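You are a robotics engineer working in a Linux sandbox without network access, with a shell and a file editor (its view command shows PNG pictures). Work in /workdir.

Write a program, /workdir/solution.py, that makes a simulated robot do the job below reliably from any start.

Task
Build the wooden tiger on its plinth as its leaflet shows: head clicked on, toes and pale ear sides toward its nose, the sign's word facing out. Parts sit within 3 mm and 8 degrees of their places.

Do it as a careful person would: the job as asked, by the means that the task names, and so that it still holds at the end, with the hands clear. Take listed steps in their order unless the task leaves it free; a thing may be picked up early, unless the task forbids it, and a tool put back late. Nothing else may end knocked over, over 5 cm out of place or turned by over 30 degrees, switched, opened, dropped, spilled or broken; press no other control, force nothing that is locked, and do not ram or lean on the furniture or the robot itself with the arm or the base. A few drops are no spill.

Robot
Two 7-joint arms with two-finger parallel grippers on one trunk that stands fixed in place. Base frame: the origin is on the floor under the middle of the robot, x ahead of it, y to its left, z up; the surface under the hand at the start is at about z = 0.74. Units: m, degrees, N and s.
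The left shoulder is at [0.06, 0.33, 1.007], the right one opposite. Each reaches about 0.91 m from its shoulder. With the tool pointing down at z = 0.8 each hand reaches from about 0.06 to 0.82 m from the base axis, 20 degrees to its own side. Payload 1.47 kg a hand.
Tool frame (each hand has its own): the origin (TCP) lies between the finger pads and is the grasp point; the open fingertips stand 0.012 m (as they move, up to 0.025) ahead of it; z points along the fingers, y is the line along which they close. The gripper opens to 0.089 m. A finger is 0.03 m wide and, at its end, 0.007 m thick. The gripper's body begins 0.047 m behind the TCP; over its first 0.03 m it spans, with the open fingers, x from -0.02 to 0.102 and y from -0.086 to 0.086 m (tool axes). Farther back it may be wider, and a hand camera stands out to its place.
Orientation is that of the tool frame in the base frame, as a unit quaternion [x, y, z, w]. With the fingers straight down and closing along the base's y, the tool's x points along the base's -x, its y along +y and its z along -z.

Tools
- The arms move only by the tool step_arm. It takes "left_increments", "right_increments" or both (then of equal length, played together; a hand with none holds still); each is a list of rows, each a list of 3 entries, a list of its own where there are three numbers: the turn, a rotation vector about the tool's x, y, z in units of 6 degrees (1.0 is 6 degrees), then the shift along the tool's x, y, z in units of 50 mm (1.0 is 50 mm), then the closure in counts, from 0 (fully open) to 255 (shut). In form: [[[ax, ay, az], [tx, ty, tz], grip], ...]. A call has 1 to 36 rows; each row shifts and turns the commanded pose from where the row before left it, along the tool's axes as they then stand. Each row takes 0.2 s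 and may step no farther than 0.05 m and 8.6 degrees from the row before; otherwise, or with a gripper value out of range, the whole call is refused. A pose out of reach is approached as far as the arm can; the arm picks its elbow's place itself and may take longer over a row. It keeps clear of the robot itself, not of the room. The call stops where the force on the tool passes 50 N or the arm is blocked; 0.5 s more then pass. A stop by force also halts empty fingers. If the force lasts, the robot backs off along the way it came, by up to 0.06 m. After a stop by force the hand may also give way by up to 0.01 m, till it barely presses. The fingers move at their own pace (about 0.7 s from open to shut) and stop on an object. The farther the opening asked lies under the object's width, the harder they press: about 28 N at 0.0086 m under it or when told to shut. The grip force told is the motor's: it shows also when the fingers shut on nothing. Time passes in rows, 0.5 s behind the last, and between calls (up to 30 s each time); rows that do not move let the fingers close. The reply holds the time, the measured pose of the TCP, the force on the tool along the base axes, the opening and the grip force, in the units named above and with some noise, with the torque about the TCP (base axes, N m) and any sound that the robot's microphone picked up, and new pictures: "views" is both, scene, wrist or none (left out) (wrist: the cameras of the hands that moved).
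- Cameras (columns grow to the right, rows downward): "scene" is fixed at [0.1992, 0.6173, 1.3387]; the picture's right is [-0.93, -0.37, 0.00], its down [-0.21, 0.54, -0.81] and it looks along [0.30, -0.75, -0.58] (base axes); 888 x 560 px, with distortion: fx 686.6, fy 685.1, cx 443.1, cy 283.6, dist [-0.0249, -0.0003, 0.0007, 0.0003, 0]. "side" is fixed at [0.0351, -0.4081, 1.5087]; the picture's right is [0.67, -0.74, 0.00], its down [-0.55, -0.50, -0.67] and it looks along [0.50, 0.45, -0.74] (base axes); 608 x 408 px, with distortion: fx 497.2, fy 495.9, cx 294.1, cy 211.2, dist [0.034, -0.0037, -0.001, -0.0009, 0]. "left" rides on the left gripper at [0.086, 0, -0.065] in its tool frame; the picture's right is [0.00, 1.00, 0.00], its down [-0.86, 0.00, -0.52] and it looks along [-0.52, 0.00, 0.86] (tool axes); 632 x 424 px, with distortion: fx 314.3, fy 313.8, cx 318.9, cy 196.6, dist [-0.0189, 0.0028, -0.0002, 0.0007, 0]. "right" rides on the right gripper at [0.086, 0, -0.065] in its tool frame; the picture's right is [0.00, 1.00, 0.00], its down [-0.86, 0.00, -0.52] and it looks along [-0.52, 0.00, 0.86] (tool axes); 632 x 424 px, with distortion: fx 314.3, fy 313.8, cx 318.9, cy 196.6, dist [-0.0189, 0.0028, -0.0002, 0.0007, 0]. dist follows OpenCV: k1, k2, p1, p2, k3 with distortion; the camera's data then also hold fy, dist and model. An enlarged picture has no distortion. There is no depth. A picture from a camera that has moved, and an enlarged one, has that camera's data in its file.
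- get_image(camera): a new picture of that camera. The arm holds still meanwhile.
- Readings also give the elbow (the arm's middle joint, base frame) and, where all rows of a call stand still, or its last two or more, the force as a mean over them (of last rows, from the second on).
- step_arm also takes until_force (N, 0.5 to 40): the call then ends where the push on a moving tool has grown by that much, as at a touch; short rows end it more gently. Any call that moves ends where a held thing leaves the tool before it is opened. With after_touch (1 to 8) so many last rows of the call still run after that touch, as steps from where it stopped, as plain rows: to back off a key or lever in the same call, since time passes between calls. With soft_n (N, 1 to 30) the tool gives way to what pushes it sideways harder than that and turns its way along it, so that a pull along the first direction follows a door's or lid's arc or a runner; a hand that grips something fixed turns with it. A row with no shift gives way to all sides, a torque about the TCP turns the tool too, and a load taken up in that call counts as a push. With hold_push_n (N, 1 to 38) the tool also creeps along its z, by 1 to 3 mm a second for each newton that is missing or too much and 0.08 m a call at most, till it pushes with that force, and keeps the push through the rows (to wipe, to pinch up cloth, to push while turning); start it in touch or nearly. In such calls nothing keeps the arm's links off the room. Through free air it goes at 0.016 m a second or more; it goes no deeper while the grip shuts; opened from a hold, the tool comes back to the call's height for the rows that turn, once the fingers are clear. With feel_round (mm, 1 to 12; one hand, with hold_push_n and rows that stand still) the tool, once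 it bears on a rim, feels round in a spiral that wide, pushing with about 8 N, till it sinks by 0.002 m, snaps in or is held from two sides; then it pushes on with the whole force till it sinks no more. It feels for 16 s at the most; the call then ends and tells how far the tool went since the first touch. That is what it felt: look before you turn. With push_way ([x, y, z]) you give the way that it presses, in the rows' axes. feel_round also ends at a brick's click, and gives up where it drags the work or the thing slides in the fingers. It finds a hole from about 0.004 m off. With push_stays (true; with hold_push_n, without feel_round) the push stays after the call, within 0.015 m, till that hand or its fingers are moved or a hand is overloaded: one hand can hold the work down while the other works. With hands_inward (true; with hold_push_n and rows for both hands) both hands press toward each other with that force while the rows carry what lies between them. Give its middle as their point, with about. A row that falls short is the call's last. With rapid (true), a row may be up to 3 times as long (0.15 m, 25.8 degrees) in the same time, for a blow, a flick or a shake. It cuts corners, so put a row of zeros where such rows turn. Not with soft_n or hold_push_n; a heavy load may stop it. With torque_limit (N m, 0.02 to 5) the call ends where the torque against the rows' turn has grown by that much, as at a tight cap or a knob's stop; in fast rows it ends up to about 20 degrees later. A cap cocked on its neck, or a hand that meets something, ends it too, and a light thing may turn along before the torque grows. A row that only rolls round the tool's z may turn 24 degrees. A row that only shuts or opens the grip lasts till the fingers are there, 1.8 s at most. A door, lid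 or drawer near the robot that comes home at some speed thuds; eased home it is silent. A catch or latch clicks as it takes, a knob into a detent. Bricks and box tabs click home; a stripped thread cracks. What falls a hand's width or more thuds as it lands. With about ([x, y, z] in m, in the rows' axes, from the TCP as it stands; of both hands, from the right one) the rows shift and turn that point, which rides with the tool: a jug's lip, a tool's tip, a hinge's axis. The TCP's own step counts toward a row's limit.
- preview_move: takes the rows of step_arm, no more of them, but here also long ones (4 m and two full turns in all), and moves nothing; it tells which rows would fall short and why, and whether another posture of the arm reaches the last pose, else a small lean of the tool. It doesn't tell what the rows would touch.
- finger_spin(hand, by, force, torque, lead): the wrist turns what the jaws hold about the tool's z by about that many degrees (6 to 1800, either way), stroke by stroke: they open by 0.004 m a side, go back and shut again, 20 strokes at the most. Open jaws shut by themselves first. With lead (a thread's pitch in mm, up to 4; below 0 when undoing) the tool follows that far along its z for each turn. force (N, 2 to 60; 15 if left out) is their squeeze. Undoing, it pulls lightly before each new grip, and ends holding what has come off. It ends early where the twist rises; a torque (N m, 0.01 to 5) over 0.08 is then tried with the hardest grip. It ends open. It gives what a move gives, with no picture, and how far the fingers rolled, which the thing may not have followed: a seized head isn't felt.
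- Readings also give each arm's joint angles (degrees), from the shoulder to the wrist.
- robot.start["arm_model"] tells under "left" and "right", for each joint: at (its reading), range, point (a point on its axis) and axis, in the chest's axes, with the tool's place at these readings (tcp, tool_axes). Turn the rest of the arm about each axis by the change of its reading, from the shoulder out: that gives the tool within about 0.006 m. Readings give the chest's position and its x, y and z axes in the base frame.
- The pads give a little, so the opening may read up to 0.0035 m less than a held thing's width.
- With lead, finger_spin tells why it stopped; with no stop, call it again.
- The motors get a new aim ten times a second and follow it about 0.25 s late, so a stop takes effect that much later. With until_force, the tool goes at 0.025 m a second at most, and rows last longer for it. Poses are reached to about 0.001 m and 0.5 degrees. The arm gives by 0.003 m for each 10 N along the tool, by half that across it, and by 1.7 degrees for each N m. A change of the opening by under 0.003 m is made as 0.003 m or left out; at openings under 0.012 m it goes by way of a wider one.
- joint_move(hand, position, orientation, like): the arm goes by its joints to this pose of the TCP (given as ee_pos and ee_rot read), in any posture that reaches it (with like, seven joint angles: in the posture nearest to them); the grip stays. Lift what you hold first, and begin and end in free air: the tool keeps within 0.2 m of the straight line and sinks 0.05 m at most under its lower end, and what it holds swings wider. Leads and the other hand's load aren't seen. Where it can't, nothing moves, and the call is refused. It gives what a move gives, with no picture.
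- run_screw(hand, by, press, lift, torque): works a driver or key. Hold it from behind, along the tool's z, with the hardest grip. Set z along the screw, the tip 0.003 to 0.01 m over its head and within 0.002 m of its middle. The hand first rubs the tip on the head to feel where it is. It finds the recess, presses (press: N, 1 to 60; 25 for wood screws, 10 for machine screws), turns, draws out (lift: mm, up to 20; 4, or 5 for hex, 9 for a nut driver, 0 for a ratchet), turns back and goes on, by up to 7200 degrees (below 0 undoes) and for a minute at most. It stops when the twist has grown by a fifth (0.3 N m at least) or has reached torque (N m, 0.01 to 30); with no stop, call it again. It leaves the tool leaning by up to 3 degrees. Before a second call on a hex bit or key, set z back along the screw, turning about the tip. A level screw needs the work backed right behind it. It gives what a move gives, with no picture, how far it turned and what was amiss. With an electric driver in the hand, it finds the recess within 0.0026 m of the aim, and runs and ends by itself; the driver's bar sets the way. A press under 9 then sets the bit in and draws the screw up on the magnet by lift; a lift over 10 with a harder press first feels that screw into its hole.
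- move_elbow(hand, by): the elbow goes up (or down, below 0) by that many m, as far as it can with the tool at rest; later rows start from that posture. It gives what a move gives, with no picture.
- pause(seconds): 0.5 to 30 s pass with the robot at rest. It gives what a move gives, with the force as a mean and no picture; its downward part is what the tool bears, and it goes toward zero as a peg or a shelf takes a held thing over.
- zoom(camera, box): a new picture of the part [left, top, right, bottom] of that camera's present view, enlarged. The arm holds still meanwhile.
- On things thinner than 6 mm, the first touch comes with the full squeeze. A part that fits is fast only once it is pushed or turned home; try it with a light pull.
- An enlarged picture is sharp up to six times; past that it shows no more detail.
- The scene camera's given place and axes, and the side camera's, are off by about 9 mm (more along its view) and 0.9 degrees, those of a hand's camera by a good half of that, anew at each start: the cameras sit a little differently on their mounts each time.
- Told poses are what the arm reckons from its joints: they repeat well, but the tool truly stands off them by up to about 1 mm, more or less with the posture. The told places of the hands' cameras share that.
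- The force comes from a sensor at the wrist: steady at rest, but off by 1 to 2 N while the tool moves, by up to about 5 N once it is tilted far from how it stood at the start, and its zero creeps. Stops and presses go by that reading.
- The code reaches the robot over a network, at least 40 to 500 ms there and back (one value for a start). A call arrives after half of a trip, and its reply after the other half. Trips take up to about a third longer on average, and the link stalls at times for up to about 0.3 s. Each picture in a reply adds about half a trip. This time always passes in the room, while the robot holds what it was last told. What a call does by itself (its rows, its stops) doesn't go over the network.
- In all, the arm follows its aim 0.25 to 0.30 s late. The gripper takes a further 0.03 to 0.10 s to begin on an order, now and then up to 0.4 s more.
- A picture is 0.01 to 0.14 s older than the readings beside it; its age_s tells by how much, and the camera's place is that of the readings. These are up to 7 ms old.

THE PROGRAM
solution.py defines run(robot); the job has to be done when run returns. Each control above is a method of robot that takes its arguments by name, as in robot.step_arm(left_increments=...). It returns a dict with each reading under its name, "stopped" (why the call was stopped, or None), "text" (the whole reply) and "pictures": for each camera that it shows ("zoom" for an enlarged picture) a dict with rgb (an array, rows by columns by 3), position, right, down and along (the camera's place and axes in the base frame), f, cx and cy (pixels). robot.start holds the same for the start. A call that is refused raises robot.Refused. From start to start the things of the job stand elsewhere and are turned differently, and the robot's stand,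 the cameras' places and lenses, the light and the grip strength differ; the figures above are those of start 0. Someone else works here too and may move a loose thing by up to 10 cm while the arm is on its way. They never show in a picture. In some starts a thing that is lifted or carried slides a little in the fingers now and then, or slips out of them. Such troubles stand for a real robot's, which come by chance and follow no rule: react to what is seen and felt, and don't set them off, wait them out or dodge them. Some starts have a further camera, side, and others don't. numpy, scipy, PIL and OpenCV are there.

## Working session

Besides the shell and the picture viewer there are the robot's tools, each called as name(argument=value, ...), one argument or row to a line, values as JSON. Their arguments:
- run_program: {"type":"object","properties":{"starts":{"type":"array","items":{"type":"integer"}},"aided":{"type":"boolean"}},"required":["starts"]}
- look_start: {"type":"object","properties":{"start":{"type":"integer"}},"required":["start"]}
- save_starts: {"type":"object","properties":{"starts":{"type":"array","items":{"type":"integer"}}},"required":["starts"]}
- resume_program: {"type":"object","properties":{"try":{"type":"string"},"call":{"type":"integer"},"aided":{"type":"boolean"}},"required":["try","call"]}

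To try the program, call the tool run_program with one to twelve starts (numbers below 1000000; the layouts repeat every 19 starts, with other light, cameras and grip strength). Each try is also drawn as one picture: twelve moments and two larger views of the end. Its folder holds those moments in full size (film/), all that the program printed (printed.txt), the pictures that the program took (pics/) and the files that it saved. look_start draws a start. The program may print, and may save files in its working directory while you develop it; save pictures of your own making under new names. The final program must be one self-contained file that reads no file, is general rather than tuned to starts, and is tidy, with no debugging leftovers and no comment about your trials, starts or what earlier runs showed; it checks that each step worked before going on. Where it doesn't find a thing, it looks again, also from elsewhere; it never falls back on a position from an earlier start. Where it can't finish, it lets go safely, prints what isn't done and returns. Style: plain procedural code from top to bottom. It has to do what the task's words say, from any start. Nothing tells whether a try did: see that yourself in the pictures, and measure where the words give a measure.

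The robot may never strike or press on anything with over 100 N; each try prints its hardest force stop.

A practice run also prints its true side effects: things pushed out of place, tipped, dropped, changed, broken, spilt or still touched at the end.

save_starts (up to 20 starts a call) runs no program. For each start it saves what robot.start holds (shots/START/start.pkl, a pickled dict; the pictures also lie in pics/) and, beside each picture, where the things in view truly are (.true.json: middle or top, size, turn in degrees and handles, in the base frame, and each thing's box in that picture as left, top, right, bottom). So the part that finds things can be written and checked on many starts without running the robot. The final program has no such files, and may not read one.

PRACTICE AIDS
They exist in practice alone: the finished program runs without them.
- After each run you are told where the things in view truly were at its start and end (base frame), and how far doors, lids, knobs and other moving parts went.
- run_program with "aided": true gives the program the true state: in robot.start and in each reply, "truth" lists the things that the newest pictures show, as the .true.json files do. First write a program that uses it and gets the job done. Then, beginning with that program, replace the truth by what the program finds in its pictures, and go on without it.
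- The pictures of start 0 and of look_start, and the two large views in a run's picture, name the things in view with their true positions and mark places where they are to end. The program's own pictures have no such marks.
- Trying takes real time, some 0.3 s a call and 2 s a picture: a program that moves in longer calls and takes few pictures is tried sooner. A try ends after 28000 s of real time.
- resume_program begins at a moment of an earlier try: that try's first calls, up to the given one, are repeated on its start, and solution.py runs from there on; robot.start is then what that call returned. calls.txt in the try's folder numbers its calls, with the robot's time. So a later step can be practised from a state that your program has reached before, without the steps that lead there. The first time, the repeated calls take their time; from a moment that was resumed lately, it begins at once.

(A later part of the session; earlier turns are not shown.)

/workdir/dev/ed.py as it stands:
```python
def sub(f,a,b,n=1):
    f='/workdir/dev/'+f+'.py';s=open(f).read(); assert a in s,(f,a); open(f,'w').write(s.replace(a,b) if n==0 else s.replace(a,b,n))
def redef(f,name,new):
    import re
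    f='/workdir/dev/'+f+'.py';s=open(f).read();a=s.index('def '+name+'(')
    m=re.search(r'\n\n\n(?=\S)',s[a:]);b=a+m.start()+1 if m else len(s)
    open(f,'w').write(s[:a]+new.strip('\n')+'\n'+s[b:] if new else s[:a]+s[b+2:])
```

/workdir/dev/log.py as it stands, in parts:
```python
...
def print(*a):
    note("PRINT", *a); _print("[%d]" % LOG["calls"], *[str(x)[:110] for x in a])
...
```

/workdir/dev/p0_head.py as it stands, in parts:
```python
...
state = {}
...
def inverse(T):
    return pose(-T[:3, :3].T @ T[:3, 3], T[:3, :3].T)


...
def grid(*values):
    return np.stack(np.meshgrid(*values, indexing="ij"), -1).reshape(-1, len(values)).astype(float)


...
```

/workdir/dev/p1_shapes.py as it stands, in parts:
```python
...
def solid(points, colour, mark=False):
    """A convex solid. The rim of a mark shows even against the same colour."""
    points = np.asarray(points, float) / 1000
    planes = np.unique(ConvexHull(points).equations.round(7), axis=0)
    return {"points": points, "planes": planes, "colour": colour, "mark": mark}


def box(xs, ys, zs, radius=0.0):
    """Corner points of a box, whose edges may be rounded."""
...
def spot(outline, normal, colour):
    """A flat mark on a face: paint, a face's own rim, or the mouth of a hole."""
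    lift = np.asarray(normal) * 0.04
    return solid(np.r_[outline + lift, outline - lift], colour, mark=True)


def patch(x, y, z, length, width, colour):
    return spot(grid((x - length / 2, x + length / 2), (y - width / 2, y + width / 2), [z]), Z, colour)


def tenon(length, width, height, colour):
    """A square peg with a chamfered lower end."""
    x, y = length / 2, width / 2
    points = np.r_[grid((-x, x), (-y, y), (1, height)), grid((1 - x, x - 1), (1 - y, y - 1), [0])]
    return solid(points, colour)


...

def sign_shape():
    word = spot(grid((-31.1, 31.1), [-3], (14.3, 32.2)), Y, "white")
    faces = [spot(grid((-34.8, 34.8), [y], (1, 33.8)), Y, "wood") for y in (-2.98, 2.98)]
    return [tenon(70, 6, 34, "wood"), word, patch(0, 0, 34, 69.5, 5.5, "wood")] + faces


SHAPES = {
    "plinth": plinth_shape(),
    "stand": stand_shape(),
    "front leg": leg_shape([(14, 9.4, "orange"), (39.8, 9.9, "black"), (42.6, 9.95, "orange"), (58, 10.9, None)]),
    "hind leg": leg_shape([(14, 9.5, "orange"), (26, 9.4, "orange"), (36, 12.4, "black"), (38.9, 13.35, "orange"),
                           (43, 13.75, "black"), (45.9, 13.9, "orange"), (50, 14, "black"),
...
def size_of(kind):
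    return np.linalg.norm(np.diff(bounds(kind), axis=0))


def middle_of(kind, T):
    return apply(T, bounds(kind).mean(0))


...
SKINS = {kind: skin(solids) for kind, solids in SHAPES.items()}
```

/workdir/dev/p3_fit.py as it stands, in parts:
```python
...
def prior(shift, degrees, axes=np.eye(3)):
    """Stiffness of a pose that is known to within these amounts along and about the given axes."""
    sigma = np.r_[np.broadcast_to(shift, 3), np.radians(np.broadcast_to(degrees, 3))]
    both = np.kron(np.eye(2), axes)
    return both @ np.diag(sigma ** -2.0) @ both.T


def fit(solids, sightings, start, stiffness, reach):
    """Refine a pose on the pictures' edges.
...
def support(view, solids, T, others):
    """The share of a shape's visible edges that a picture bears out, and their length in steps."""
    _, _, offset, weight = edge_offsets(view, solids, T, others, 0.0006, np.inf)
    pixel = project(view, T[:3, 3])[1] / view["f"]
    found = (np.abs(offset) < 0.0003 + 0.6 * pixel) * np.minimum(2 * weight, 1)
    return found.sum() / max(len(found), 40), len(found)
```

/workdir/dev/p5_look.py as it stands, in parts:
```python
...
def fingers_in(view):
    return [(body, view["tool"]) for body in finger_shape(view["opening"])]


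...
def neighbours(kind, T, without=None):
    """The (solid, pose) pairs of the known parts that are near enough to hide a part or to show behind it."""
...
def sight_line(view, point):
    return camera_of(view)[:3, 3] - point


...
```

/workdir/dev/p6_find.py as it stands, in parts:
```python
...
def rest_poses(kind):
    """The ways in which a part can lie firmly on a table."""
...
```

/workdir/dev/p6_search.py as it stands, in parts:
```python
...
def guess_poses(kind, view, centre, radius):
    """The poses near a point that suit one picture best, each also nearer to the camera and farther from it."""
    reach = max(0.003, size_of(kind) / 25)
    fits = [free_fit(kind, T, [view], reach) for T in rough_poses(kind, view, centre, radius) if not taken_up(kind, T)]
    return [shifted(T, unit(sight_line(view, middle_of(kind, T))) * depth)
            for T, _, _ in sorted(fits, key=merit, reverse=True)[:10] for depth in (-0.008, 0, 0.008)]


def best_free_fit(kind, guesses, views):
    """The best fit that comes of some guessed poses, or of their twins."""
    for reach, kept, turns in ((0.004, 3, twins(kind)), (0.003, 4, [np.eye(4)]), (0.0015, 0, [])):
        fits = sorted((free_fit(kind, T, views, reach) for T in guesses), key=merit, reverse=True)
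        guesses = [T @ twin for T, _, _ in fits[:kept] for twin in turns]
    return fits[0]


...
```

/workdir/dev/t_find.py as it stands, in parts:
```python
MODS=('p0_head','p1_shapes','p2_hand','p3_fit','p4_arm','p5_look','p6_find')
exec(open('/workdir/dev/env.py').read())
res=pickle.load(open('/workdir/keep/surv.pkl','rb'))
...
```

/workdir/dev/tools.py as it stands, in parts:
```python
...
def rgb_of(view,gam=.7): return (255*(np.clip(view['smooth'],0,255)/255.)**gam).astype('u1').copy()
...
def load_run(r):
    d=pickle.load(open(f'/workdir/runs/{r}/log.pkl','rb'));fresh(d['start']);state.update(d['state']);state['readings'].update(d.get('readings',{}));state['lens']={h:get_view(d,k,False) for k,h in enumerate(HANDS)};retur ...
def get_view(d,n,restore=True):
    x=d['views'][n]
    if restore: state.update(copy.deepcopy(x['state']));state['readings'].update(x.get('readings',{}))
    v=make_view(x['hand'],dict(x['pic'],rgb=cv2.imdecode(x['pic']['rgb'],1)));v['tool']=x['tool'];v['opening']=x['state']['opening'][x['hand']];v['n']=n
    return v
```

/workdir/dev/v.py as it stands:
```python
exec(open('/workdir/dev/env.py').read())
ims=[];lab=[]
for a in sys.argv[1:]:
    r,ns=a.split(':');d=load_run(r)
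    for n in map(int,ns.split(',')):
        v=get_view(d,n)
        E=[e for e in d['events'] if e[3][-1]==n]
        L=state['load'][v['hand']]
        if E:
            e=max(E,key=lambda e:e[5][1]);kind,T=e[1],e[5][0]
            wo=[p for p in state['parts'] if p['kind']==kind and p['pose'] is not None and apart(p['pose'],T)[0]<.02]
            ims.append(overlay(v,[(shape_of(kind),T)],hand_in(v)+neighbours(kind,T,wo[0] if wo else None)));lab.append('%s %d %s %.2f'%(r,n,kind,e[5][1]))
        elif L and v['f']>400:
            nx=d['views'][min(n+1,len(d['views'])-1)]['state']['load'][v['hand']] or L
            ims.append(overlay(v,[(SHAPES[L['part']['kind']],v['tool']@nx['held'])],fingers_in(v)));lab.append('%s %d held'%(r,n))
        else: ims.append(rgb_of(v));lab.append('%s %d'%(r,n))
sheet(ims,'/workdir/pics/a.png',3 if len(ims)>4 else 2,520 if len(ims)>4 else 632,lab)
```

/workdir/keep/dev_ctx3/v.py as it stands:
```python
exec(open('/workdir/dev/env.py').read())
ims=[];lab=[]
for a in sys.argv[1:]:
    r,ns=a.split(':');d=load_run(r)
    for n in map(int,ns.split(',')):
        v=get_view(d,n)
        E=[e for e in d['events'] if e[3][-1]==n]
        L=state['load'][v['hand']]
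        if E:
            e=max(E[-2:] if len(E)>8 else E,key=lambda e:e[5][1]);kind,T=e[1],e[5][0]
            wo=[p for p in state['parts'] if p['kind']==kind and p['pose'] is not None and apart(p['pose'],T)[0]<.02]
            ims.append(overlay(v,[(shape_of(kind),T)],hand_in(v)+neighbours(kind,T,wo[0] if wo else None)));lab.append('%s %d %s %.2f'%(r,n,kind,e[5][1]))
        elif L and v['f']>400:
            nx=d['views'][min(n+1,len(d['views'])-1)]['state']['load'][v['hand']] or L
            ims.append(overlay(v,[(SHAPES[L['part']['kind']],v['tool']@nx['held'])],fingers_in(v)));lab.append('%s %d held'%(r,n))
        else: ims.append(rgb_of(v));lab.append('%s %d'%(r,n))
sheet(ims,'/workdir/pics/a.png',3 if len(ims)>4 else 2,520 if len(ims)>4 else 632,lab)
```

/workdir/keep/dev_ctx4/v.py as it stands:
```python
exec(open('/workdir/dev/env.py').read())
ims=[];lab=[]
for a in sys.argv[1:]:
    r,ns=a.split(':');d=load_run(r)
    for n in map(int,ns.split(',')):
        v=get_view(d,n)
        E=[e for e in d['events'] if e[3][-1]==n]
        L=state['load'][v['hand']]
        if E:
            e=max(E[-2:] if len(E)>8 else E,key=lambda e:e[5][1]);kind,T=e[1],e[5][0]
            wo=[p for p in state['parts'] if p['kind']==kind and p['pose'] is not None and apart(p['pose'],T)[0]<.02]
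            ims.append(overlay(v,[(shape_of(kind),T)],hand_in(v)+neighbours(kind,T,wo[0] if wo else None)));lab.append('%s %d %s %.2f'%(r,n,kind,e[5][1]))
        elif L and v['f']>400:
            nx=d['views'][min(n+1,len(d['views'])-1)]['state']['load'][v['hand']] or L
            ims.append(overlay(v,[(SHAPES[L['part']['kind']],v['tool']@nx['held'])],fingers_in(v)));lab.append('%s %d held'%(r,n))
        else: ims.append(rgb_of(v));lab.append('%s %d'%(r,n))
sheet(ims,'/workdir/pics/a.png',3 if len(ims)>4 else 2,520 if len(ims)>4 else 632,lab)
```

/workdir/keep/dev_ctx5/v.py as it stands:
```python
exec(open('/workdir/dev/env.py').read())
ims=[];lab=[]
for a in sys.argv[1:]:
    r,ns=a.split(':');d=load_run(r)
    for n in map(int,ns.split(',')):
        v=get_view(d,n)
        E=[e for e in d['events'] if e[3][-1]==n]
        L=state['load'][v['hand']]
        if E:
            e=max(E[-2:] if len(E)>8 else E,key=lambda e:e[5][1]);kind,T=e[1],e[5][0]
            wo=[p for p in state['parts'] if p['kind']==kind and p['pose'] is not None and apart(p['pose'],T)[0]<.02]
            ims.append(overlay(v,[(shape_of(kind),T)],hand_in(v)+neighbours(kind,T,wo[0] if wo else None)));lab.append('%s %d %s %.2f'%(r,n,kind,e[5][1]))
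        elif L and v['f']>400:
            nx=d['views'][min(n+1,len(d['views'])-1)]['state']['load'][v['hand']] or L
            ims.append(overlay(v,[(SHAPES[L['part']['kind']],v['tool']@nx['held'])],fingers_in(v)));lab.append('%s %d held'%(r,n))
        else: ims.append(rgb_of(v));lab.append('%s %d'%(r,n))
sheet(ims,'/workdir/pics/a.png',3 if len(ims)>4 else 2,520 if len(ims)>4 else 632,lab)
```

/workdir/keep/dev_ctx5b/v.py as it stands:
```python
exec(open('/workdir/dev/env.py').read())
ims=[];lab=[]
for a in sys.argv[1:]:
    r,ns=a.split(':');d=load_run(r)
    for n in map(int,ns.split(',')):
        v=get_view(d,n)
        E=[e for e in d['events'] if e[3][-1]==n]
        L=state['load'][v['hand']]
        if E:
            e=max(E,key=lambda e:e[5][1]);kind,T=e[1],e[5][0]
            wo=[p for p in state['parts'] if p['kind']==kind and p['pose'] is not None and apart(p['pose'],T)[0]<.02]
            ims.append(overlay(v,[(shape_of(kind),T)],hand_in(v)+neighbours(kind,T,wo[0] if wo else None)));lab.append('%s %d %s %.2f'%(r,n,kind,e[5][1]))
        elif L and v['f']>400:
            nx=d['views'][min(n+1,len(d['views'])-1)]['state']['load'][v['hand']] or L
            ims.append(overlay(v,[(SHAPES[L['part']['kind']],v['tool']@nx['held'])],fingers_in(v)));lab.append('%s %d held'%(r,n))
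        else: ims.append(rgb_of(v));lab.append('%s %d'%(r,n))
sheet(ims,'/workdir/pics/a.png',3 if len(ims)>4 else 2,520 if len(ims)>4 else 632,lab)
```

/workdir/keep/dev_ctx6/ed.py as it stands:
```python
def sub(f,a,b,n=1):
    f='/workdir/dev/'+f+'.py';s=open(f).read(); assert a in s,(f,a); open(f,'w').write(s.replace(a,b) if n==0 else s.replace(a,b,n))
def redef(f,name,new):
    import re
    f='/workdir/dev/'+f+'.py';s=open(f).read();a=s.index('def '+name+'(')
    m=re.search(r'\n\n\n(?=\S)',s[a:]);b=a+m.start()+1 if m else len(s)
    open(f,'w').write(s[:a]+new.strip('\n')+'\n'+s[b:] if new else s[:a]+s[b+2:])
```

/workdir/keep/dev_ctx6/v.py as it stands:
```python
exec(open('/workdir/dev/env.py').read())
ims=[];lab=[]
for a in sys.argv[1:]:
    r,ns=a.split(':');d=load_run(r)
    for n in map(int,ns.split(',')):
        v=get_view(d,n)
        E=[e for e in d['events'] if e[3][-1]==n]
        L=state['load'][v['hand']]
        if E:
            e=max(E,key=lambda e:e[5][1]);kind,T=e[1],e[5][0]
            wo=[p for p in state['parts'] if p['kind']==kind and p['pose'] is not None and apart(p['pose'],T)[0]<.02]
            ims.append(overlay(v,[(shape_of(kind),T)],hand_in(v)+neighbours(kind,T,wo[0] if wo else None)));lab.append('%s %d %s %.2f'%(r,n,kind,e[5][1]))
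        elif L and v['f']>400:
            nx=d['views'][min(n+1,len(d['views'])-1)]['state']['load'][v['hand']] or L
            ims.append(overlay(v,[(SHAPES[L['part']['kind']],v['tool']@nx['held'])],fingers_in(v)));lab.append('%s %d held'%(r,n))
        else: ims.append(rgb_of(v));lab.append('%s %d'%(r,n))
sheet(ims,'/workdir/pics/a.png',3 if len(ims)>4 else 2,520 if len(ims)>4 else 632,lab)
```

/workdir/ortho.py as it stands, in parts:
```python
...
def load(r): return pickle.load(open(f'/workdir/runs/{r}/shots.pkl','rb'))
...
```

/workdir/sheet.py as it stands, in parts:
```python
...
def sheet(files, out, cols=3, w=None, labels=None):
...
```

View /workdir/pics/a.png

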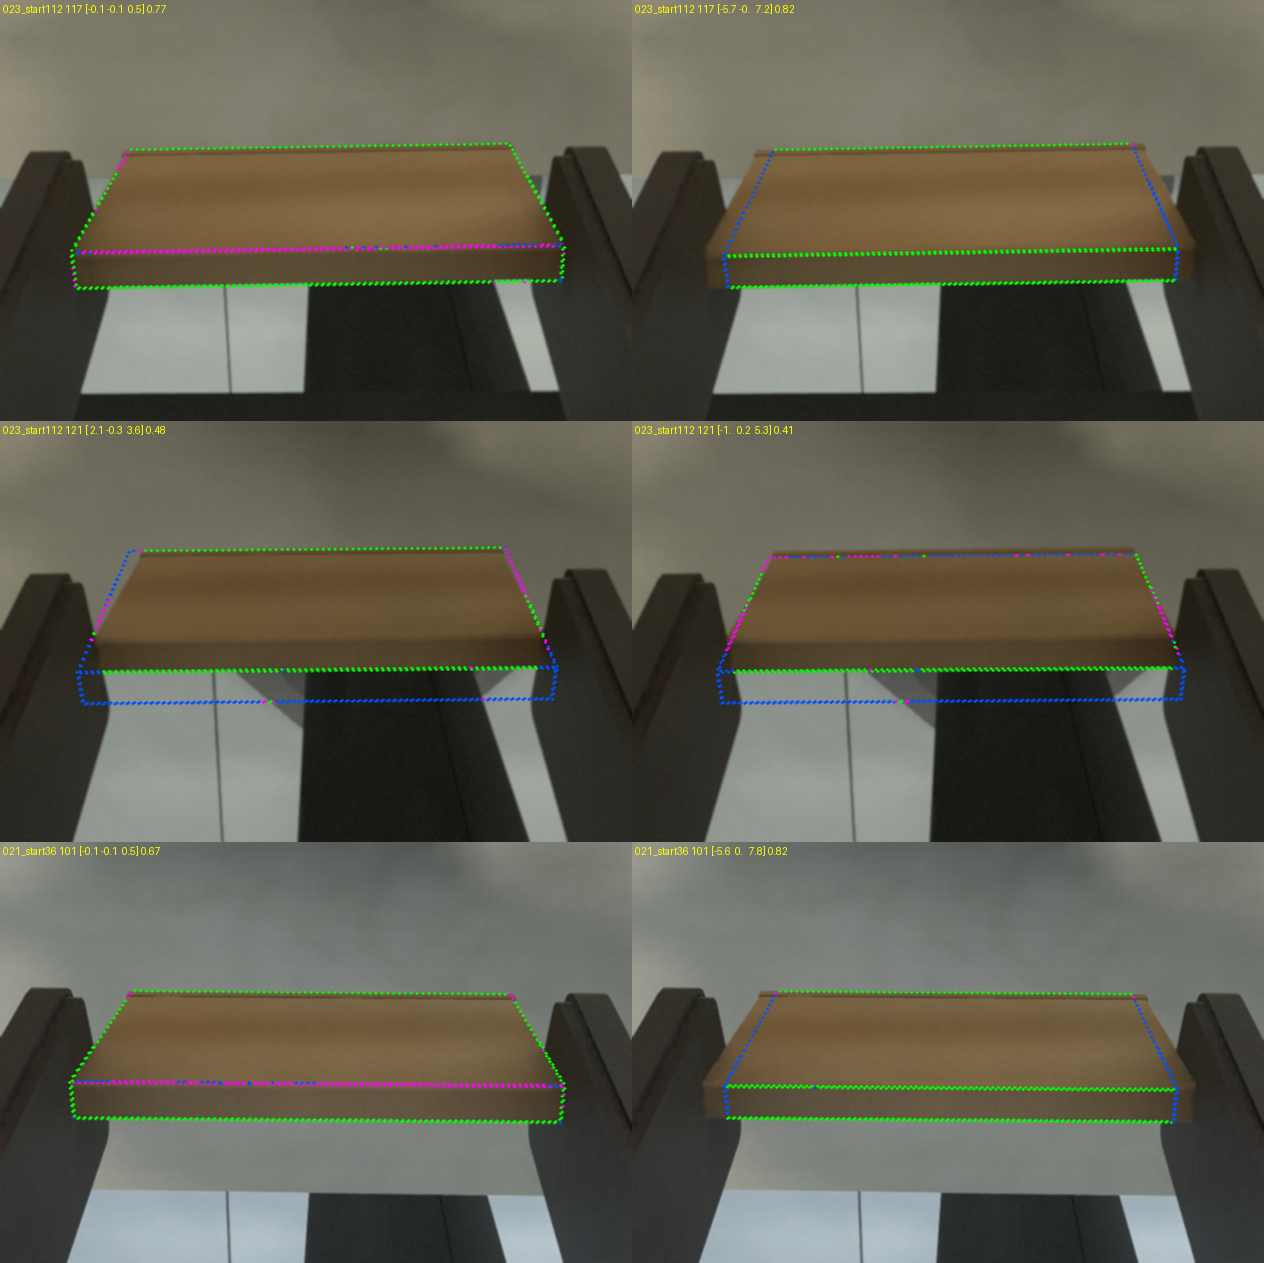

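```bash
cd /workdir; cat > /tmp/t7.py <<'EOF'
import glob,re,collections
out=collections.defaultdict(list)
for f in sorted(glob.glob('/workdir/runs/02*/log.txt'))+sorted(glob.glob('/workdir/runs/019*/log.txt')):
    r=f.split('/')[3][9:]; kind=None
    if f.split('/')[3] in('019_start32','019_start34'): continue
    for l in open(f):
        m=re.search(r'take \w+ ([a-z ]+) \(',l)
        if m: kind=m.group(1)
        m=re.search(r'in hand \[(\d+)\] \(.*\) (\S+)',l)
        if m and float(m.group(2))>=0: out['hand '+kind].append((float(m.group(2)),r))
        m=re.search(r'measure ([a-z ]+) \[(.*)\] \(.*\) (\S+) \d+',l)
        if m: out['meas%d '%(1+m.group(2).count(','))+m.group(1)].append((float(m.group(3)),r))
        m=re.search(r'identify ([a-z ]+) \[.*yaw \S+ (\S+) .*OK',l)
        if m: out['ident '+m.group(1)].append((float(m.group(2)),r))
        m=re.search(r'confirm ([a-z ]+) \S+ \[\d+\] \(.*\) (\S+)/',l)
        if m: out['conf '+m.group(1)].append((float(m.group(2)),r))
for k in sorted(out): print('%-16s %3d'%(k,len(out[k])),' '.join('%.2f:%s'%x for x in sorted(out[k])[:7]))
EOF
python /tmp/t7.py
```

```text
conf body          3 0.85:56 0.89:103 0.89:113
conf ear         102 0.76:26 0.78:102 0.79:28 0.79:28 0.80:113 0.80:37 0.81:106
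conf front leg     6 0.89:35 0.95:105 0.96:35 0.97:105 0.98:19 0.98:19
conf head         52 0.85:110 0.87:107 0.87:110 0.87:31 0.88:102 0.88:28 0.88:30
conf hind leg      6 0.94:35 0.95:19 0.95:35 0.96:19 0.97:105 0.98:105
conf plinth       54 0.71:108 0.75:37 0.77:35 0.78:28 0.78:34 0.79:31 0.79:34
conf ruff          4 0.96:105 0.96:35 0.98:19 0.98:56
conf sign         51 0.88:33 0.91:28 0.94:31 0.95:34 0.96:110 0.96:113 0.96:35
conf stand        16 0.76:19 0.79:103 0.79:56 0.80:113 0.83:37 0.88:31 0.89:110
conf tail         52 0.84:103 0.87:36 0.88:28 0.89:106 0.89:110 0.90:112 0.90:115
hand body         84 0.85:33 0.86:100 0.86:112 0.86:30 0.87:114 0.87:114 0.87:19
hand ear         164 0.79:114 0.80:102 0.80:107 0.80:35 0.81:100 0.82:103 0.82:114
hand front leg   154 0.72:108 0.72:108 0.72:36 0.73:21 0.73:33 0.74:103 0.74:50
hand head         83 0.30:112 0.30:112 0.30:112 0.30:112 0.31:112 0.77:112 0.83:103
hand hind leg    152 0.78:36 0.79:111 0.82:50 0.83:101 0.83:27 0.83:35 0.83:46
hand ruff         87 0.52:112 0.52:112 0.52:112 0.52:112 0.55:112 0.58:28 0.62:36
hand sign         52 0.32:25 0.62:28 0.64:115 0.66:110 0.67:36 0.67:37 0.68:108
hand tail        157 0.53:110 0.57:110 0.83:34 0.84:108 0.84:33 0.84:46 0.85:103
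ident body        38 0.76:108 0.76:112 0.77:32 0.77:36 0.84:21 0.85:103 0.85:29
ident ear         76 0.73:109 0.75:26 0.75:31 0.78:105 0.78:107 0.78:26 0.80:105
ident front leg   76 0.85:103 0.86:103 0.86:27 0.86:27 0.88:113 0.89:104 0.89:111
ident head        38 0.93:37 0.96:30 0.97:103 0.97:106 0.97:46 0.98:105 0.98:107
ident hind leg    76 0.87:35 0.88:31 0.88:34 0.89:111 0.90:110 0.91:108 0.92:101
ident ruff        38 0.92:102 0.93:108 0.93:111 0.95:100 0.95:19 0.95:37 0.96:109
ident sign        38 0.90:22 0.93:114 0.94:112 0.94:115 0.94:20 0.95:108 0.95:28
ident stand       38 0.77:32 0.80:21 0.80:23 0.81:110 0.82:50 0.83:115 0.83:20
ident tail        38 0.90:103 0.91:27 0.91:46 0.95:101 0.96:31 0.97:100 0.97:102
meas1 body       193 0.04:105 0.29:19 0.80:110 0.82:106 0.82:30 0.83:21 0.83:21
meas1 ear        163 0.65:109 0.67:24 0.67:28 0.69:30 0.70:106 0.70:37 0.77:105
meas1 front leg  152 0.88:109 0.90:102 0.91:113 0.91:25 0.91:33 0.92:103 0.92:103
meas1 head       196 0.87:112 0.90:26 0.91:28 0.91:56 0.92:107 0.92:23 0.93:106
meas1 hind leg   152 0.91:37 0.92:102 0.92:104 0.92:104 0.92:33 0.93:102 0.93:103
meas1 plinth     241 0.69:32 0.70:32 0.74:108 0.74:115 0.74:29 0.74:33 0.75:111
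meas1 ruff        84 0.89:19 0.90:21 0.90:24 0.90:29 0.90:31 0.91:107 0.94:112
meas1 sign        79 0.00:33 0.54:56 0.56:36 0.60:31 0.62:113 0.64:46 0.65:103
meas1 tail       118 0.79:24 0.79:36 0.80:113 0.80:21 0.81:100 0.82:30 0.83:112
meas2 body       153 0.77:25 0.77:33 0.79:29 0.80:108 0.81:111 0.82:106 0.82:30
meas2 ear         84 0.55:28 0.64:24 0.66:30 0.73:28 0.76:27 0.77:111 0.80:103
meas2 front leg   76 0.77:113 0.81:35 0.85:108 0.87:35 0.88:106 0.88:108 0.88:25
meas2 head       117 0.88:103 0.90:112 0.90:26 0.90:27 0.90:30 0.91:23 0.91:28
meas2 hind leg    76 0.83:111 0.84:33 0.86:21 0.89:108 0.90:104 0.90:21 0.90:32
meas2 plinth     239 0.68:101 0.69:108 0.70:32 0.72:111 0.73:115 0.73:115 0.74:102
meas2 ruff        43 0.00:103 0.00:113 0.80:112 0.85:113 0.89:23 0.89:37 0.90:115
meas2 sign        40 0.58:103 0.62:46 0.63:20 0.63:25 0.63:37 0.64:22 0.64:56
meas2 tail        78 0.79:100 0.81:102 0.81:24 0.84:103 0.85:34 0.86:24 0.87:32
```

```bash
cd /workdir; export OMP_NUM_THREADS=1 OPENBLAS_NUM_THREADS=1; cat > /tmp/t8.py <<'EOF'
import glob,re,copy
exec(open('/workdir/dev/env.py').read())
data=[]
for f in sorted(glob.glob('/workdir/runs/02[1-3]*/log.txt')):
    r=f.split('/')[3];d=load_run(r);txt=open(f).read()
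    best={}
    for e in d['events']:
        if e[1]=='sign' and (e[3][-1] not in best or e[5][1]>best[e[3][-1]][5][1]): best[e[3][-1]]=e
    for n,e in best.items():
        if e[5][1]<.5: continue
        v=get_view(d,n);T=e[5][0]
        wo=[p for p in state['parts'] if p['kind']=='sign'][0]
        others=fingers_in(v)+neighbours('sign',T,wo)
        tag='far' if np.linalg.norm(sight_line(v,T[:3,3]))>.24 else 'near'
        data.append((tag,r,n,v,copy.deepcopy(state['camera']),T,others))
    i=txt.index(' sign (',txt.index('MOUNTED 9'))
    m=re.search(r'in hand \[(\d+)\] \(.*\) (0\S+)',txt[i:]);n=int(m.group(1))
    v=get_view(d,n);L=state['load'][v['hand']]
    if L and L['part']['kind']=='sign':
        L2=d['views'][n+1]['state']['load'][v['hand']]
        data.append(('hand',r,n,v,copy.deepcopy(state['camera']),v['tool']@L2['held'],fingers_in(v)))
pickle.dump(data,open('/tmp/sign.pkl','wb'));print(len(data))
ims=[];lab=[]
for tag in('near','hand'):
    for x in [x for x in data if x[0]==tag][:40:13][:3]:
        ims.append(rgb_of(x[3]));lab.append('%s %s %d'%x[:3])
sheet(ims,'/workdir/pics/a.png',2,632,lab)
EOF
python /tmp/t8.py
```

```text
Traceback (most recent call last):
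  File "/tmp/t8.py", line 17, in <module>
    m=re.search(r'in hand \[(\d+)\] \(.*\) (0\S+)',txt[i:]);n=int(m.group(1))
                                                                  ^^^^^^^
AttributeError: 'NoneType' object has no attribute 'group'
```

View /workdir/pics/a.png

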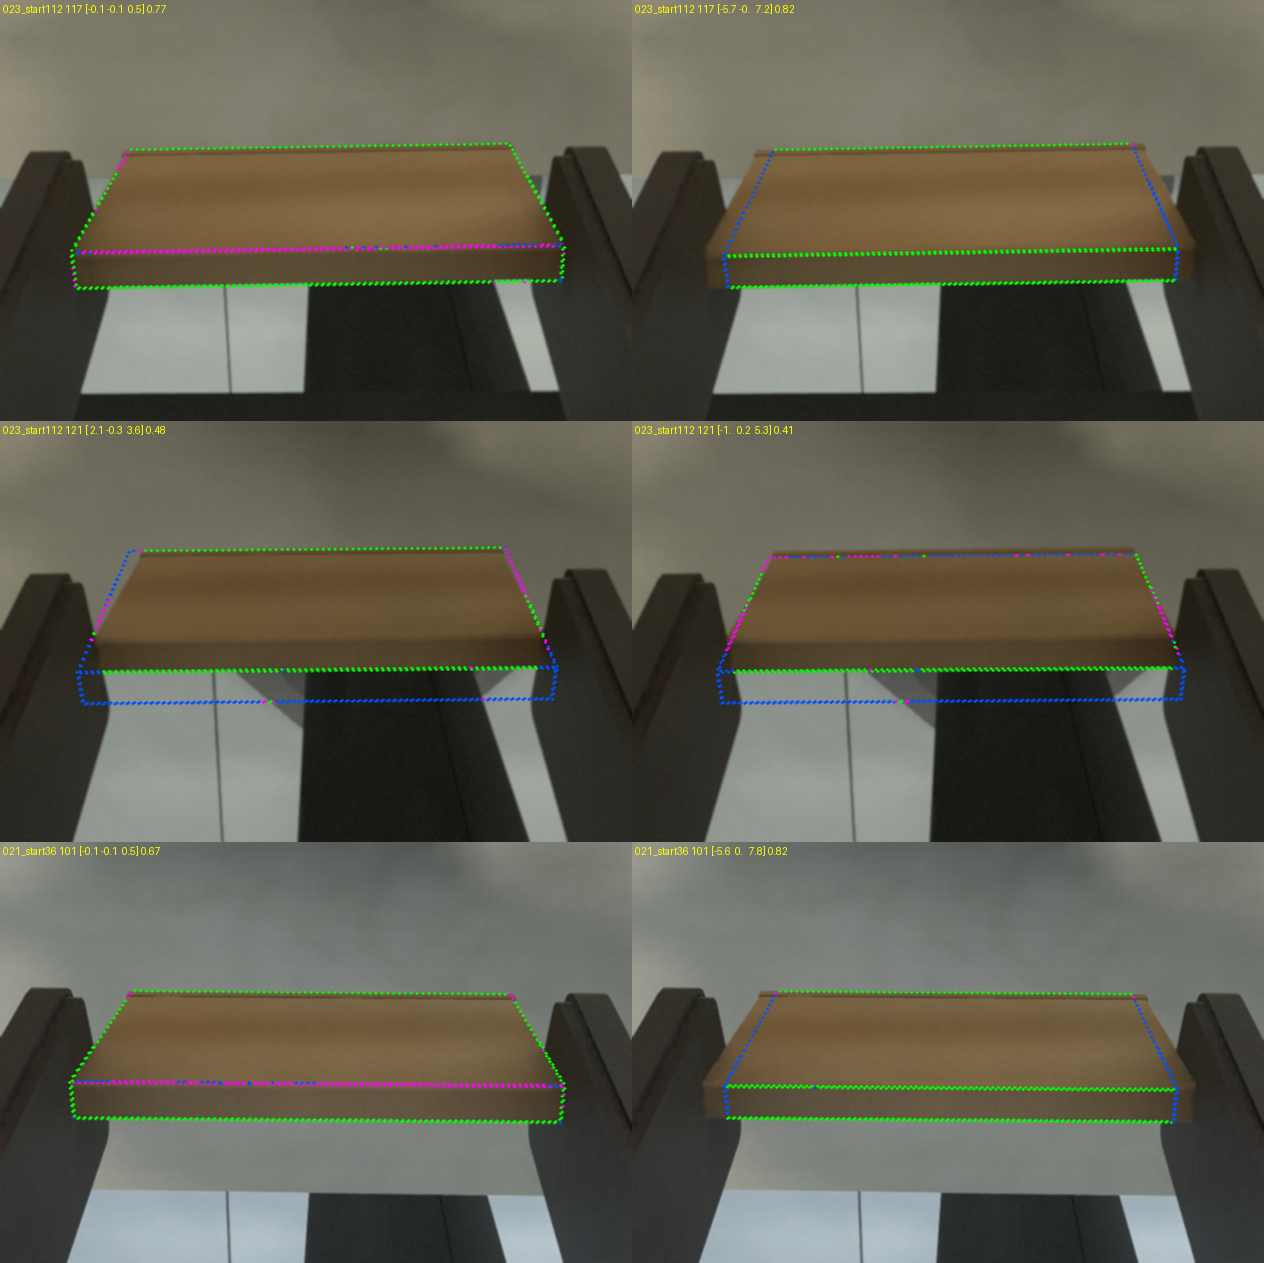

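```bash
cd /workdir; export OMP_NUM_THREADS=1 OPENBLAS_NUM_THREADS=1; python - <<'EOF'
s=open('/tmp/t8.py').read()
s=s.replace("txt[i:]);n=int(m.group(1))","txt[i:])\n    if not m: continue\n    n=int(m.group(1))")
s=s.replace("[:40:13][:3]","[:40:13][:2]")
open('/tmp/t8.py','w').write(s)
EOF
python /tmp/t8.py
```

```text
155
```

```bash
cd /workdir; export OMP_NUM_THREADS=1 OPENBLAS_NUM_THREADS=1; cat > /tmp/t9.py <<'EOF'
exec(open('/workdir/dev/env.py').read())
data=pickle.load(open('/tmp/sign.pkl','rb'))
def shape(r,top,faces=True,foot=2.6,ftop=33.8,fw=34.8):
    word = spot(grid((-31.1, 31.1), [-3], (14.3, 32.2)), Y, "white")
    body=[tenon(70, 6, 34, "wood")] if not r else [solid(np.r_[box((-35,35),(-3,3),(1,34),r),tenon(70,6,foot,None)['points']*1000],'wood')]
    F=[spot(grid((-fw, fw), [y], (1, ftop)), Y, "wood") for y in (-2.98, 2.98)] if faces else []
    return body+[word, patch(0, 0, 34, 64+top, top, "wood")]+F
V={'old':shape(0,5.5),'r0 t5':shape(0,5,ftop=33.5),'r.6':shape(.6,5.4,ftop=33.7,fw=34.7),'r1':shape(1,5,ftop=33.5,fw=34.5),'r1 nof':shape(1,5,False),'r1 t5.4 nof':shape(1,5.4,False),'r1.5 nof':shape(1.5,5,False),'r1.5':shape(1.5,4.6,ftop=33.3,fw=34.3),'r0 nof':shape(0,5.5,False)}
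res={}
for name in list(V)[int(sys.argv[1])::2]:
    S=V[name];out={}
    for tag,r,n,v,cam,T,others in data:
        state['camera']=cam
        if tag=='hand':
            H=fit(S,[(v,v['tool'],others)],inverse(v['tool'])@T,prior((0.003, 0.0005, 0.003), (1.5, 5, 4)),.002);U=v['tool']@H
        else: U=fit(S,[(v,np.eye(4),others)],T,prior((.004,.004,.0015),(1.5,1.5,25)),.002)
        out.setdefault(tag,[]).append(np.r_[support(v,S,U,others)[0],(inverse(T)@U)[:3,3]*1e3])
    print('%-12s'%name,' | '.join('%s mean %.2f low %s d %s'%(k,np.mean(x,0)[0],np.sort(np.array(x)[:,0])[:3].round(2),np.mean(x,0)[2:].round(2)) for k,x in out.items()),flush=True)
EOF
python /tmp/t9.py 0 > /tmp/o0 2>&1 & python /tmp/t9.py 1 > /tmp/o1 2>&1; wait; cat /tmp/o0 /tmp/o1
```

```text
old          far mean 0.98 low [0.91 0.93 0.94] d [-0.03 -0.02] | near mean 0.80 low [0.54 0.56 0.6 ] d [ 0.08 -0.11] | hand mean 0.78 low [0.62 0.67 0.67] d [-0.07 -0.01]
r.6          far mean 0.98 low [0.92 0.93 0.94] d [-0.13  0.21] | near mean 0.83 low [0.56 0.59 0.6 ] d [0.22 0.34] | hand mean 0.81 low [0.67 0.7  0.73] d [0.11 0.49]
r1 nof       far mean 0.80 low [0.75 0.75 0.75] d [ 0.16 -0.05] | near mean 0.87 low [0.59 0.63 0.67] d [0.2  0.58] | hand mean 0.89 low [0.68 0.68 0.7 ] d [0.18 0.78]
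r1.5 nof     far mean 0.80 low [0.75 0.75 0.75] d [0.09 0.11] | near mean 0.87 low [0.58 0.68 0.68] d [0.31 0.87] | hand mean 0.89 low [0.66 0.68 0.73] d [0.31 1.05]
r0 nof       far mean 0.97 low [0.91 0.92 0.93] d [ 0.02 -0.01] | near mean 0.85 low [0.62 0.65 0.66] d [ 0.03 -0.27] | hand mean 0.86 low [0.73 0.74 0.75] d [-0.14 -0.17]
r0 t5        far mean 0.85 low [0.68 0.71 0.71] d [ 0.05 -0.08] | near mean 0.76 low [0.55 0.57 0.63] d [0.02 0.01] | hand mean 0.82 low [0.58 0.67 0.74] d [0.   0.29]
r1           far mean 0.83 low [0.61 0.62 0.63] d [-0.05  0.19] | near mean 0.79 low [0.58 0.59 0.66] d [0.29 0.73] | hand mean 0.81 low [0.67 0.68 0.7 ] d [0.31 1.08]
r1 t5.4 nof  far mean 0.98 low [0.87 0.88 0.89] d [-0.02  0.14] | near mean 0.89 low [0.59 0.69 0.7 ] d [0.27 0.37] | hand mean 0.90 low [0.69 0.72 0.76] d [0.12 0.46]
r1.5         far mean 0.69 low [0.55 0.59 0.61] d [-0.09  0.26] | near mean 0.75 low [0.43 0.5  0.59] d [0.37 0.92] | hand mean 0.79 low [0.4  0.62 0.67] d [0.56 1.49]
```

View /workdir/pics/a.png

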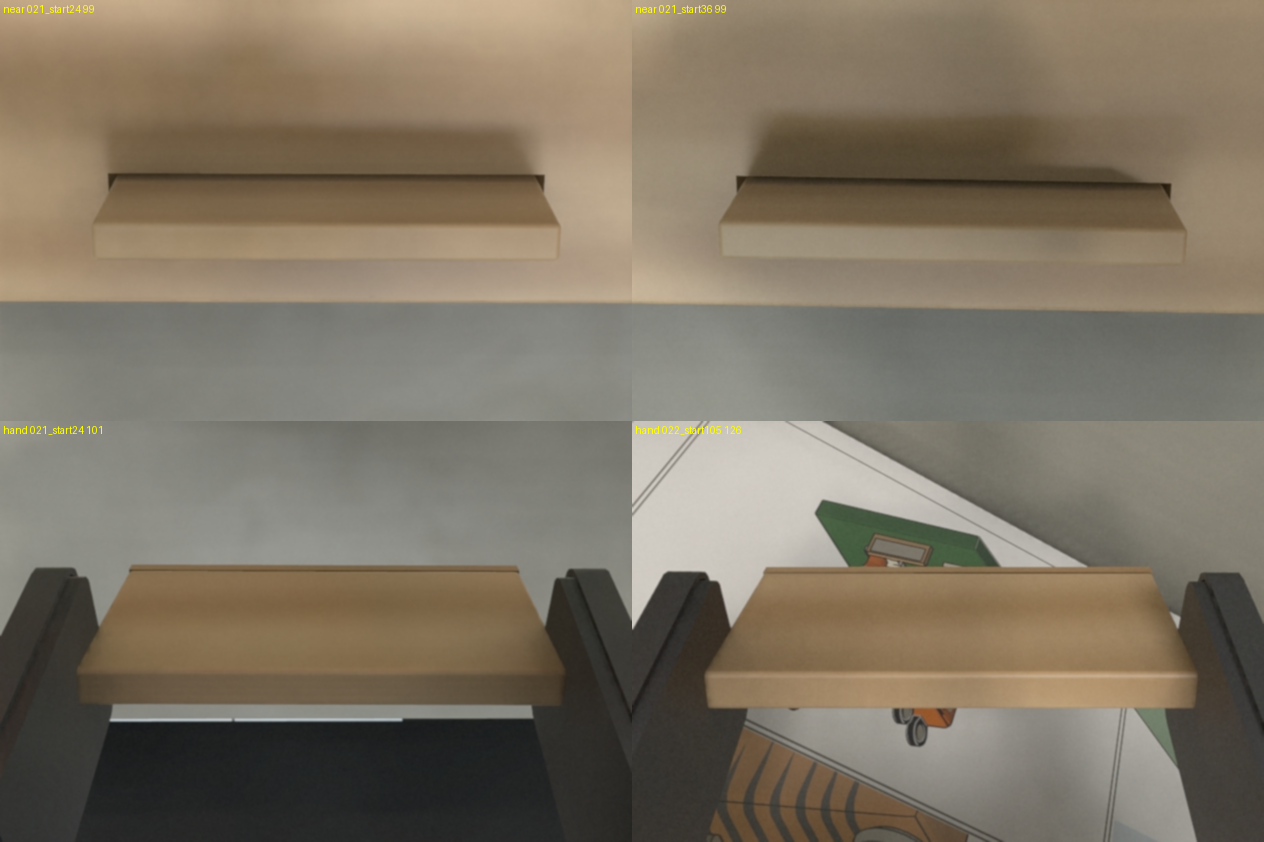

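```bash
cd /workdir; export OMP_NUM_THREADS=1 OPENBLAS_NUM_THREADS=1; grep -H "search.*('sign'" runs/0{1[5-9],2}*/log.txt | cut -c6-190; python - <<'EOF'
s=open('/tmp/t9.py').read()
a=s.index('V={');b=s.index('res={}')
s=s[:a]+'''def shape2(r,top):
    word = spot(grid((-31.1, 31.1), [-3], (14.3, 32.2)), Y, "white")
    plate = solid(np.r_[box((-35,35),(-3,3),(1,34),r),tenon(70,6,2.6,None)['points']*1000],'wood')
    ends=[spot(grid([x],(-top/2,top/2),(1,31+top/2)),X,'wood') for x in(-35,35)]
    return [plate,word,patch(0,0,34,64+top,top,'wood')]+ends
V={'%s %s'%k:shape2(*k) for k in((.6,5.4),(.8,5.4),(1,5.4),(.6,5.6),(.8,5.6),(1,5.6))}
'''+s[b:]
open('/tmp/t9.py','w').write(s)
EOF
python /tmp/t9.py 0 > /tmp/o0 2>&1 & python /tmp/t9.py 1 > /tmp/o1 2>&1; wait; cat /tmp/o0 /tmp/o1
```

```text
015_start5/log.txt:[709 1340s] search (622 -175 752) r 61 [223, 224] True 0.82 [('sign', '(625 -177 743)', '(-0.00 1.00 0.01)')]
017_start7/log.txt:[118 364s] search (518 -215 761) r 60 [54, 55] True ['sign 0.81', 'ear 0.63', 'sign 0.87'] [('sign', '(483 -176 760)', '(0.00 0.05 1.00)')]
017_start9/log.txt:[877 1462s] search (439 -33 761) r 60 [218, 219] True ['sign 0.85', 'sign 0.92'] [('sign', '(405 -50 777)', '(0.00 0.00 1.00)')]
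018_start11/log.txt:[539 945s] search (427 175 759) r 55 [164, 165] True ['sign 0.95', 'sign 0.95'] [('sign', '(426 174 756)', '(0.00 0.01 1.00)')]
018_start18/log.txt:[751 1748s] search (506 -228 762) r 60 [245, 246] True ['sign 1.00', 'sign 0.64'] [('sign', '(477 -181 774)', '(-0.00 0.70 0.71)')]
019_start37/log.txt:[453 758s] search (361 -111 758) r 57 [120, 121] True ['sign 0.93', 'sign 0.86'] [('sign', '(361 -108 755)', '(0.00 0.00 1.00)')]
021_start28/log.txt:[496 820s] search (320 29 757) r 57 [157, 158] True ['sign 0.98', 'sign 0.92'] [('sign', '(318 26 755)', '(-0.00 0.00 1.00)')]
0.6 5.4      far mean 0.97 low [0.86 0.87 0.88] d [0.03 0.04] | near mean 0.89 low [0.58 0.69 0.7 ] d [0.15 0.19] | hand mean 0.90 low [0.69 0.7  0.76] d [0.03 0.29]
1 5.4        far mean 0.97 low [0.85 0.86 0.88] d [0.04 0.01] | near mean 0.89 low [0.58 0.69 0.71] d [0.22 0.21] | hand mean 0.89 low [0.7  0.72 0.75] d [0.09 0.38]
0.8 5.6      far mean 0.98 low [0.93 0.93 0.94] d [-0.   -0.02] | near mean 0.84 low [0.55 0.61 0.63] d [0.18 0.04] | hand mean 0.83 low [0.68 0.73 0.75] d [0.03 0.16]
0.8 5.4      far mean 0.97 low [0.86 0.87 0.88] d [0.03 0.04] | near mean 0.89 low [0.58 0.68 0.72] d [0.2  0.19] | hand mean 0.90 low [0.7  0.72 0.76] d [0.06 0.32]
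0.6 5.6      far mean 0.98 low [0.93 0.93 0.94] d [-0.01 -0.01] | near mean 0.83 low [0.54 0.6  0.6 ] d [0.15 0.03] | hand mean 0.84 low [0.68 0.73 0.75] d [0.   0.11]
1 5.6        far mean 0.98 low [0.93 0.93 0.94] d [-0.   -0.01] | near mean 0.84 low [0.56 0.61 0.62] d [0.19 0.03] | hand mean 0.83 low [0.68 0.72 0.75] d [0.06 0.22]
```

```bash
cd /workdir; export OMP_NUM_THREADS=1 OPENBLAS_NUM_THREADS=1; cat > /tmp/t10.py <<'EOF'
import copy
exec(open('/workdir/dev/env.py').read())
print([T[2,:3].round(2).tolist() for T in rest_poses('sign')],len(SKINS['sign']),len(SHAPES['sign'][0]['planes']))
for r,a,b,c,rad in(('015_start5',223,224,(622,-175,752),61),('017_start7',54,55,(518,-215,761),60),('017_start9',218,219,(439,-33,761),60),('018_start11',164,165,(427,175,759),55),('018_start18',245,246,(506,-228,762),60),('019_start37',120,121,(361,-111,758),57),('021_start28',157,158,(320,29,757),57)):
    d=load_run(r);second=get_view(d,b);first=get_view(d,a);centre=np.array(c)/1e3;kind='sign';t=time.time()
    g=guess_poses(kind,first,np.r_[centre[:2],max(centre[2],state['table']+size_of(kind)/5)],rad/1e3)
    T,s1,_=best_free_fit(kind,g,[first])
    g+=[T]+guess_poses(kind,second,middle_of(kind,T),.015)
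    T,s2,_=best_free_fit(kind,g,[first,second])
    print(r,'%.2f %.2f'%(s1,s2),(middle_of(kind,T)*1e3).round(),T[2,:3].round(2),T[:3,1].round(2),'%.0fs'%(time.time()-t),flush=True)
EOF
python /tmp/t10.py > /tmp/o0 2>&1 &
sleep 3; cd dev; PYTHONPATH=. python - <<'EOF'
from ed import *
redef('p1_shapes','sign_shape','''def sign_shape():
    plate = solid(np.r_[box((-35, 35), (-3, 3), (2, 34), 0.8), tenon(70, 6, 2.6, None)["points"] * 1000], "wood")
    word = spot(grid((-31.1, 31.1), [-3], (14.3, 32.2)), Y, "white")
    ends = [spot(grid([x], (-2.7, 2.7), (1, 33.7)), X, "wood") for x in (-35, 35)]
    return [plate, word, patch(0, 0, 34, 69.4, 5.4, "wood")] + ends
''')
EOF
cd ..; python /tmp/t10.py > /tmp/o1 2>&1; wait; cat /tmp/o0 /tmp/o1; grep -n -B2 -A8 "^def sign_shape" dev/p1_shapes.py
```

```text
[[-0.0, -1.0, 0.0], [0.0, 1.0, 0.0], [-0.0, 0.0, -1.0], [0.0, 0.0, 1.0], [-1.0, 0.0, 0.0], [1.0, 0.0, 0.0]] 722 10
015_start5 0.72 0.88 [ 625. -177.  743.] [-0.    1.    0.01] [-0.01 -0.01  1.  ] 11s
017_start7 0.75 0.87 [ 484. -176.  760.] [0.   0.05 1.  ] [0.98 0.17 0.05] 16s
017_start9 0.84 0.92 [405. -50. 777.] [0. 0. 1.] [1.   0.06 0.  ] 23s
018_start11 0.95 0.95 [426. 174. 756.] [0.   0.01 1.  ] [1.   0.01 0.01] 14s
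018_start18 1.00 0.64 [ 477. -182.  774.] [-0.    0.7   0.71] [ 0.7  -0.15  0.7 ] 10s
019_start37 0.92 0.86 [ 361. -108.  755.] [0. 0. 1.] [ 0.97 -0.23  0.  ] 10s
021_start28 0.98 0.92 [318.  26. 755.] [-0.  0.  1.] [ 1.   -0.04  0.  ] 10s
[[-0.0, -1.0, 0.0], [0.0, 1.0, 0.0], [-0.0, 0.0, -1.0], [0.0, 0.0, 1.0], [1.0, 0.0, 0.0], [-1.0, 0.0, 0.0]] 722 106
015_start5 0.84 0.97 [ 625. -177.  743.] [0.   1.   0.02] [-0.01 -0.02  1.  ] 11s
017_start7 0.89 0.87 [ 483. -176.  760.] [-0.    0.02  1.  ] [0.99 0.17 0.02] 15s
017_start9 0.85 0.90 [405. -49. 777.] [0. 0. 1.] [1.   0.06 0.  ] 21s
018_start11 0.92 0.96 [426. 174. 756.] [0.   0.01 1.  ] [1.   0.01 0.01] 13s
018_start18 0.95 0.48 [ 479. -200.  800.] [-0.69  0.09 -0.72] [ 0.97 -0.22  0.09] 10s
019_start37 0.73 0.88 [ 361. -108.  755.] [0.01 0.   1.  ] [ 0.97 -0.23  0.  ] 10s
021_start28 0.86 0.91 [318.  26. 755.] [0. 0. 1.] [ 1.   -0.04  0.  ] 10s
118-
119-
120:def sign_shape():
121-    plate = solid(np.r_[box((-35, 35), (-3, 3), (2, 34), 0.8), tenon(70, 6, 2.6, None)["points"] * 1000], "wood")
122-    word = spot(grid((-31.1, 31.1), [-3], (14.3, 32.2)), Y, "white")
123-    ends = [spot(grid([x], (-2.7, 2.7), (1, 33.7)), X, "wood") for x in (-35, 35)]
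124-    return [plate, word, patch(0, 0, 34, 69.4, 5.4, "wood")] + ends
125-
126-
127-SHAPES = {
128-    "plinth": plinth_shape(),
```

```bash
cd /workdir; export OMP_NUM_THREADS=1 OPENBLAS_NUM_THREADS=1; grep -v "^\S* \S*     [lr] " runs/018_start18/log.txt | awk -F'[][ ]' '$2>=745 && $2<=800' | grep -v confirm | cut -c1-150; python dev/v.py 018_start18:245,246
```

```text
[747 1728s] search (526 -141 762) r 60 [243, 244] False ['sign 0.85', 'sign 0.57'] []
[751 1748s] search (506 -228 762) r 60 [245, 246] True ['sign 1.00', 'sign 0.64'] [('sign', '(477 -181 774)', '(-0.00 0.70 0.71)')]
[751 1748s]   plan sign 14.0 cpu 11
[751 1748s] take right sign (0 4 31) slant 0 cost 0.0
[754 1773s]   measure sign [247] (20.3 -3.3 0.7)(-3.8 -17.0 -0.1) 0.58 725 x19
[756 1776s] PRINT Taking stock, since the sign is not where it was.
[792 1840s] identify sign [263] 4 (484 -172 759) yaw 77 0.49 432 rival sign 0.15 653 rejected
[797 1857s] search (342 182 917) r 70 [264, 265] False ['sign 0.56', 'sign 0.42'] []
```

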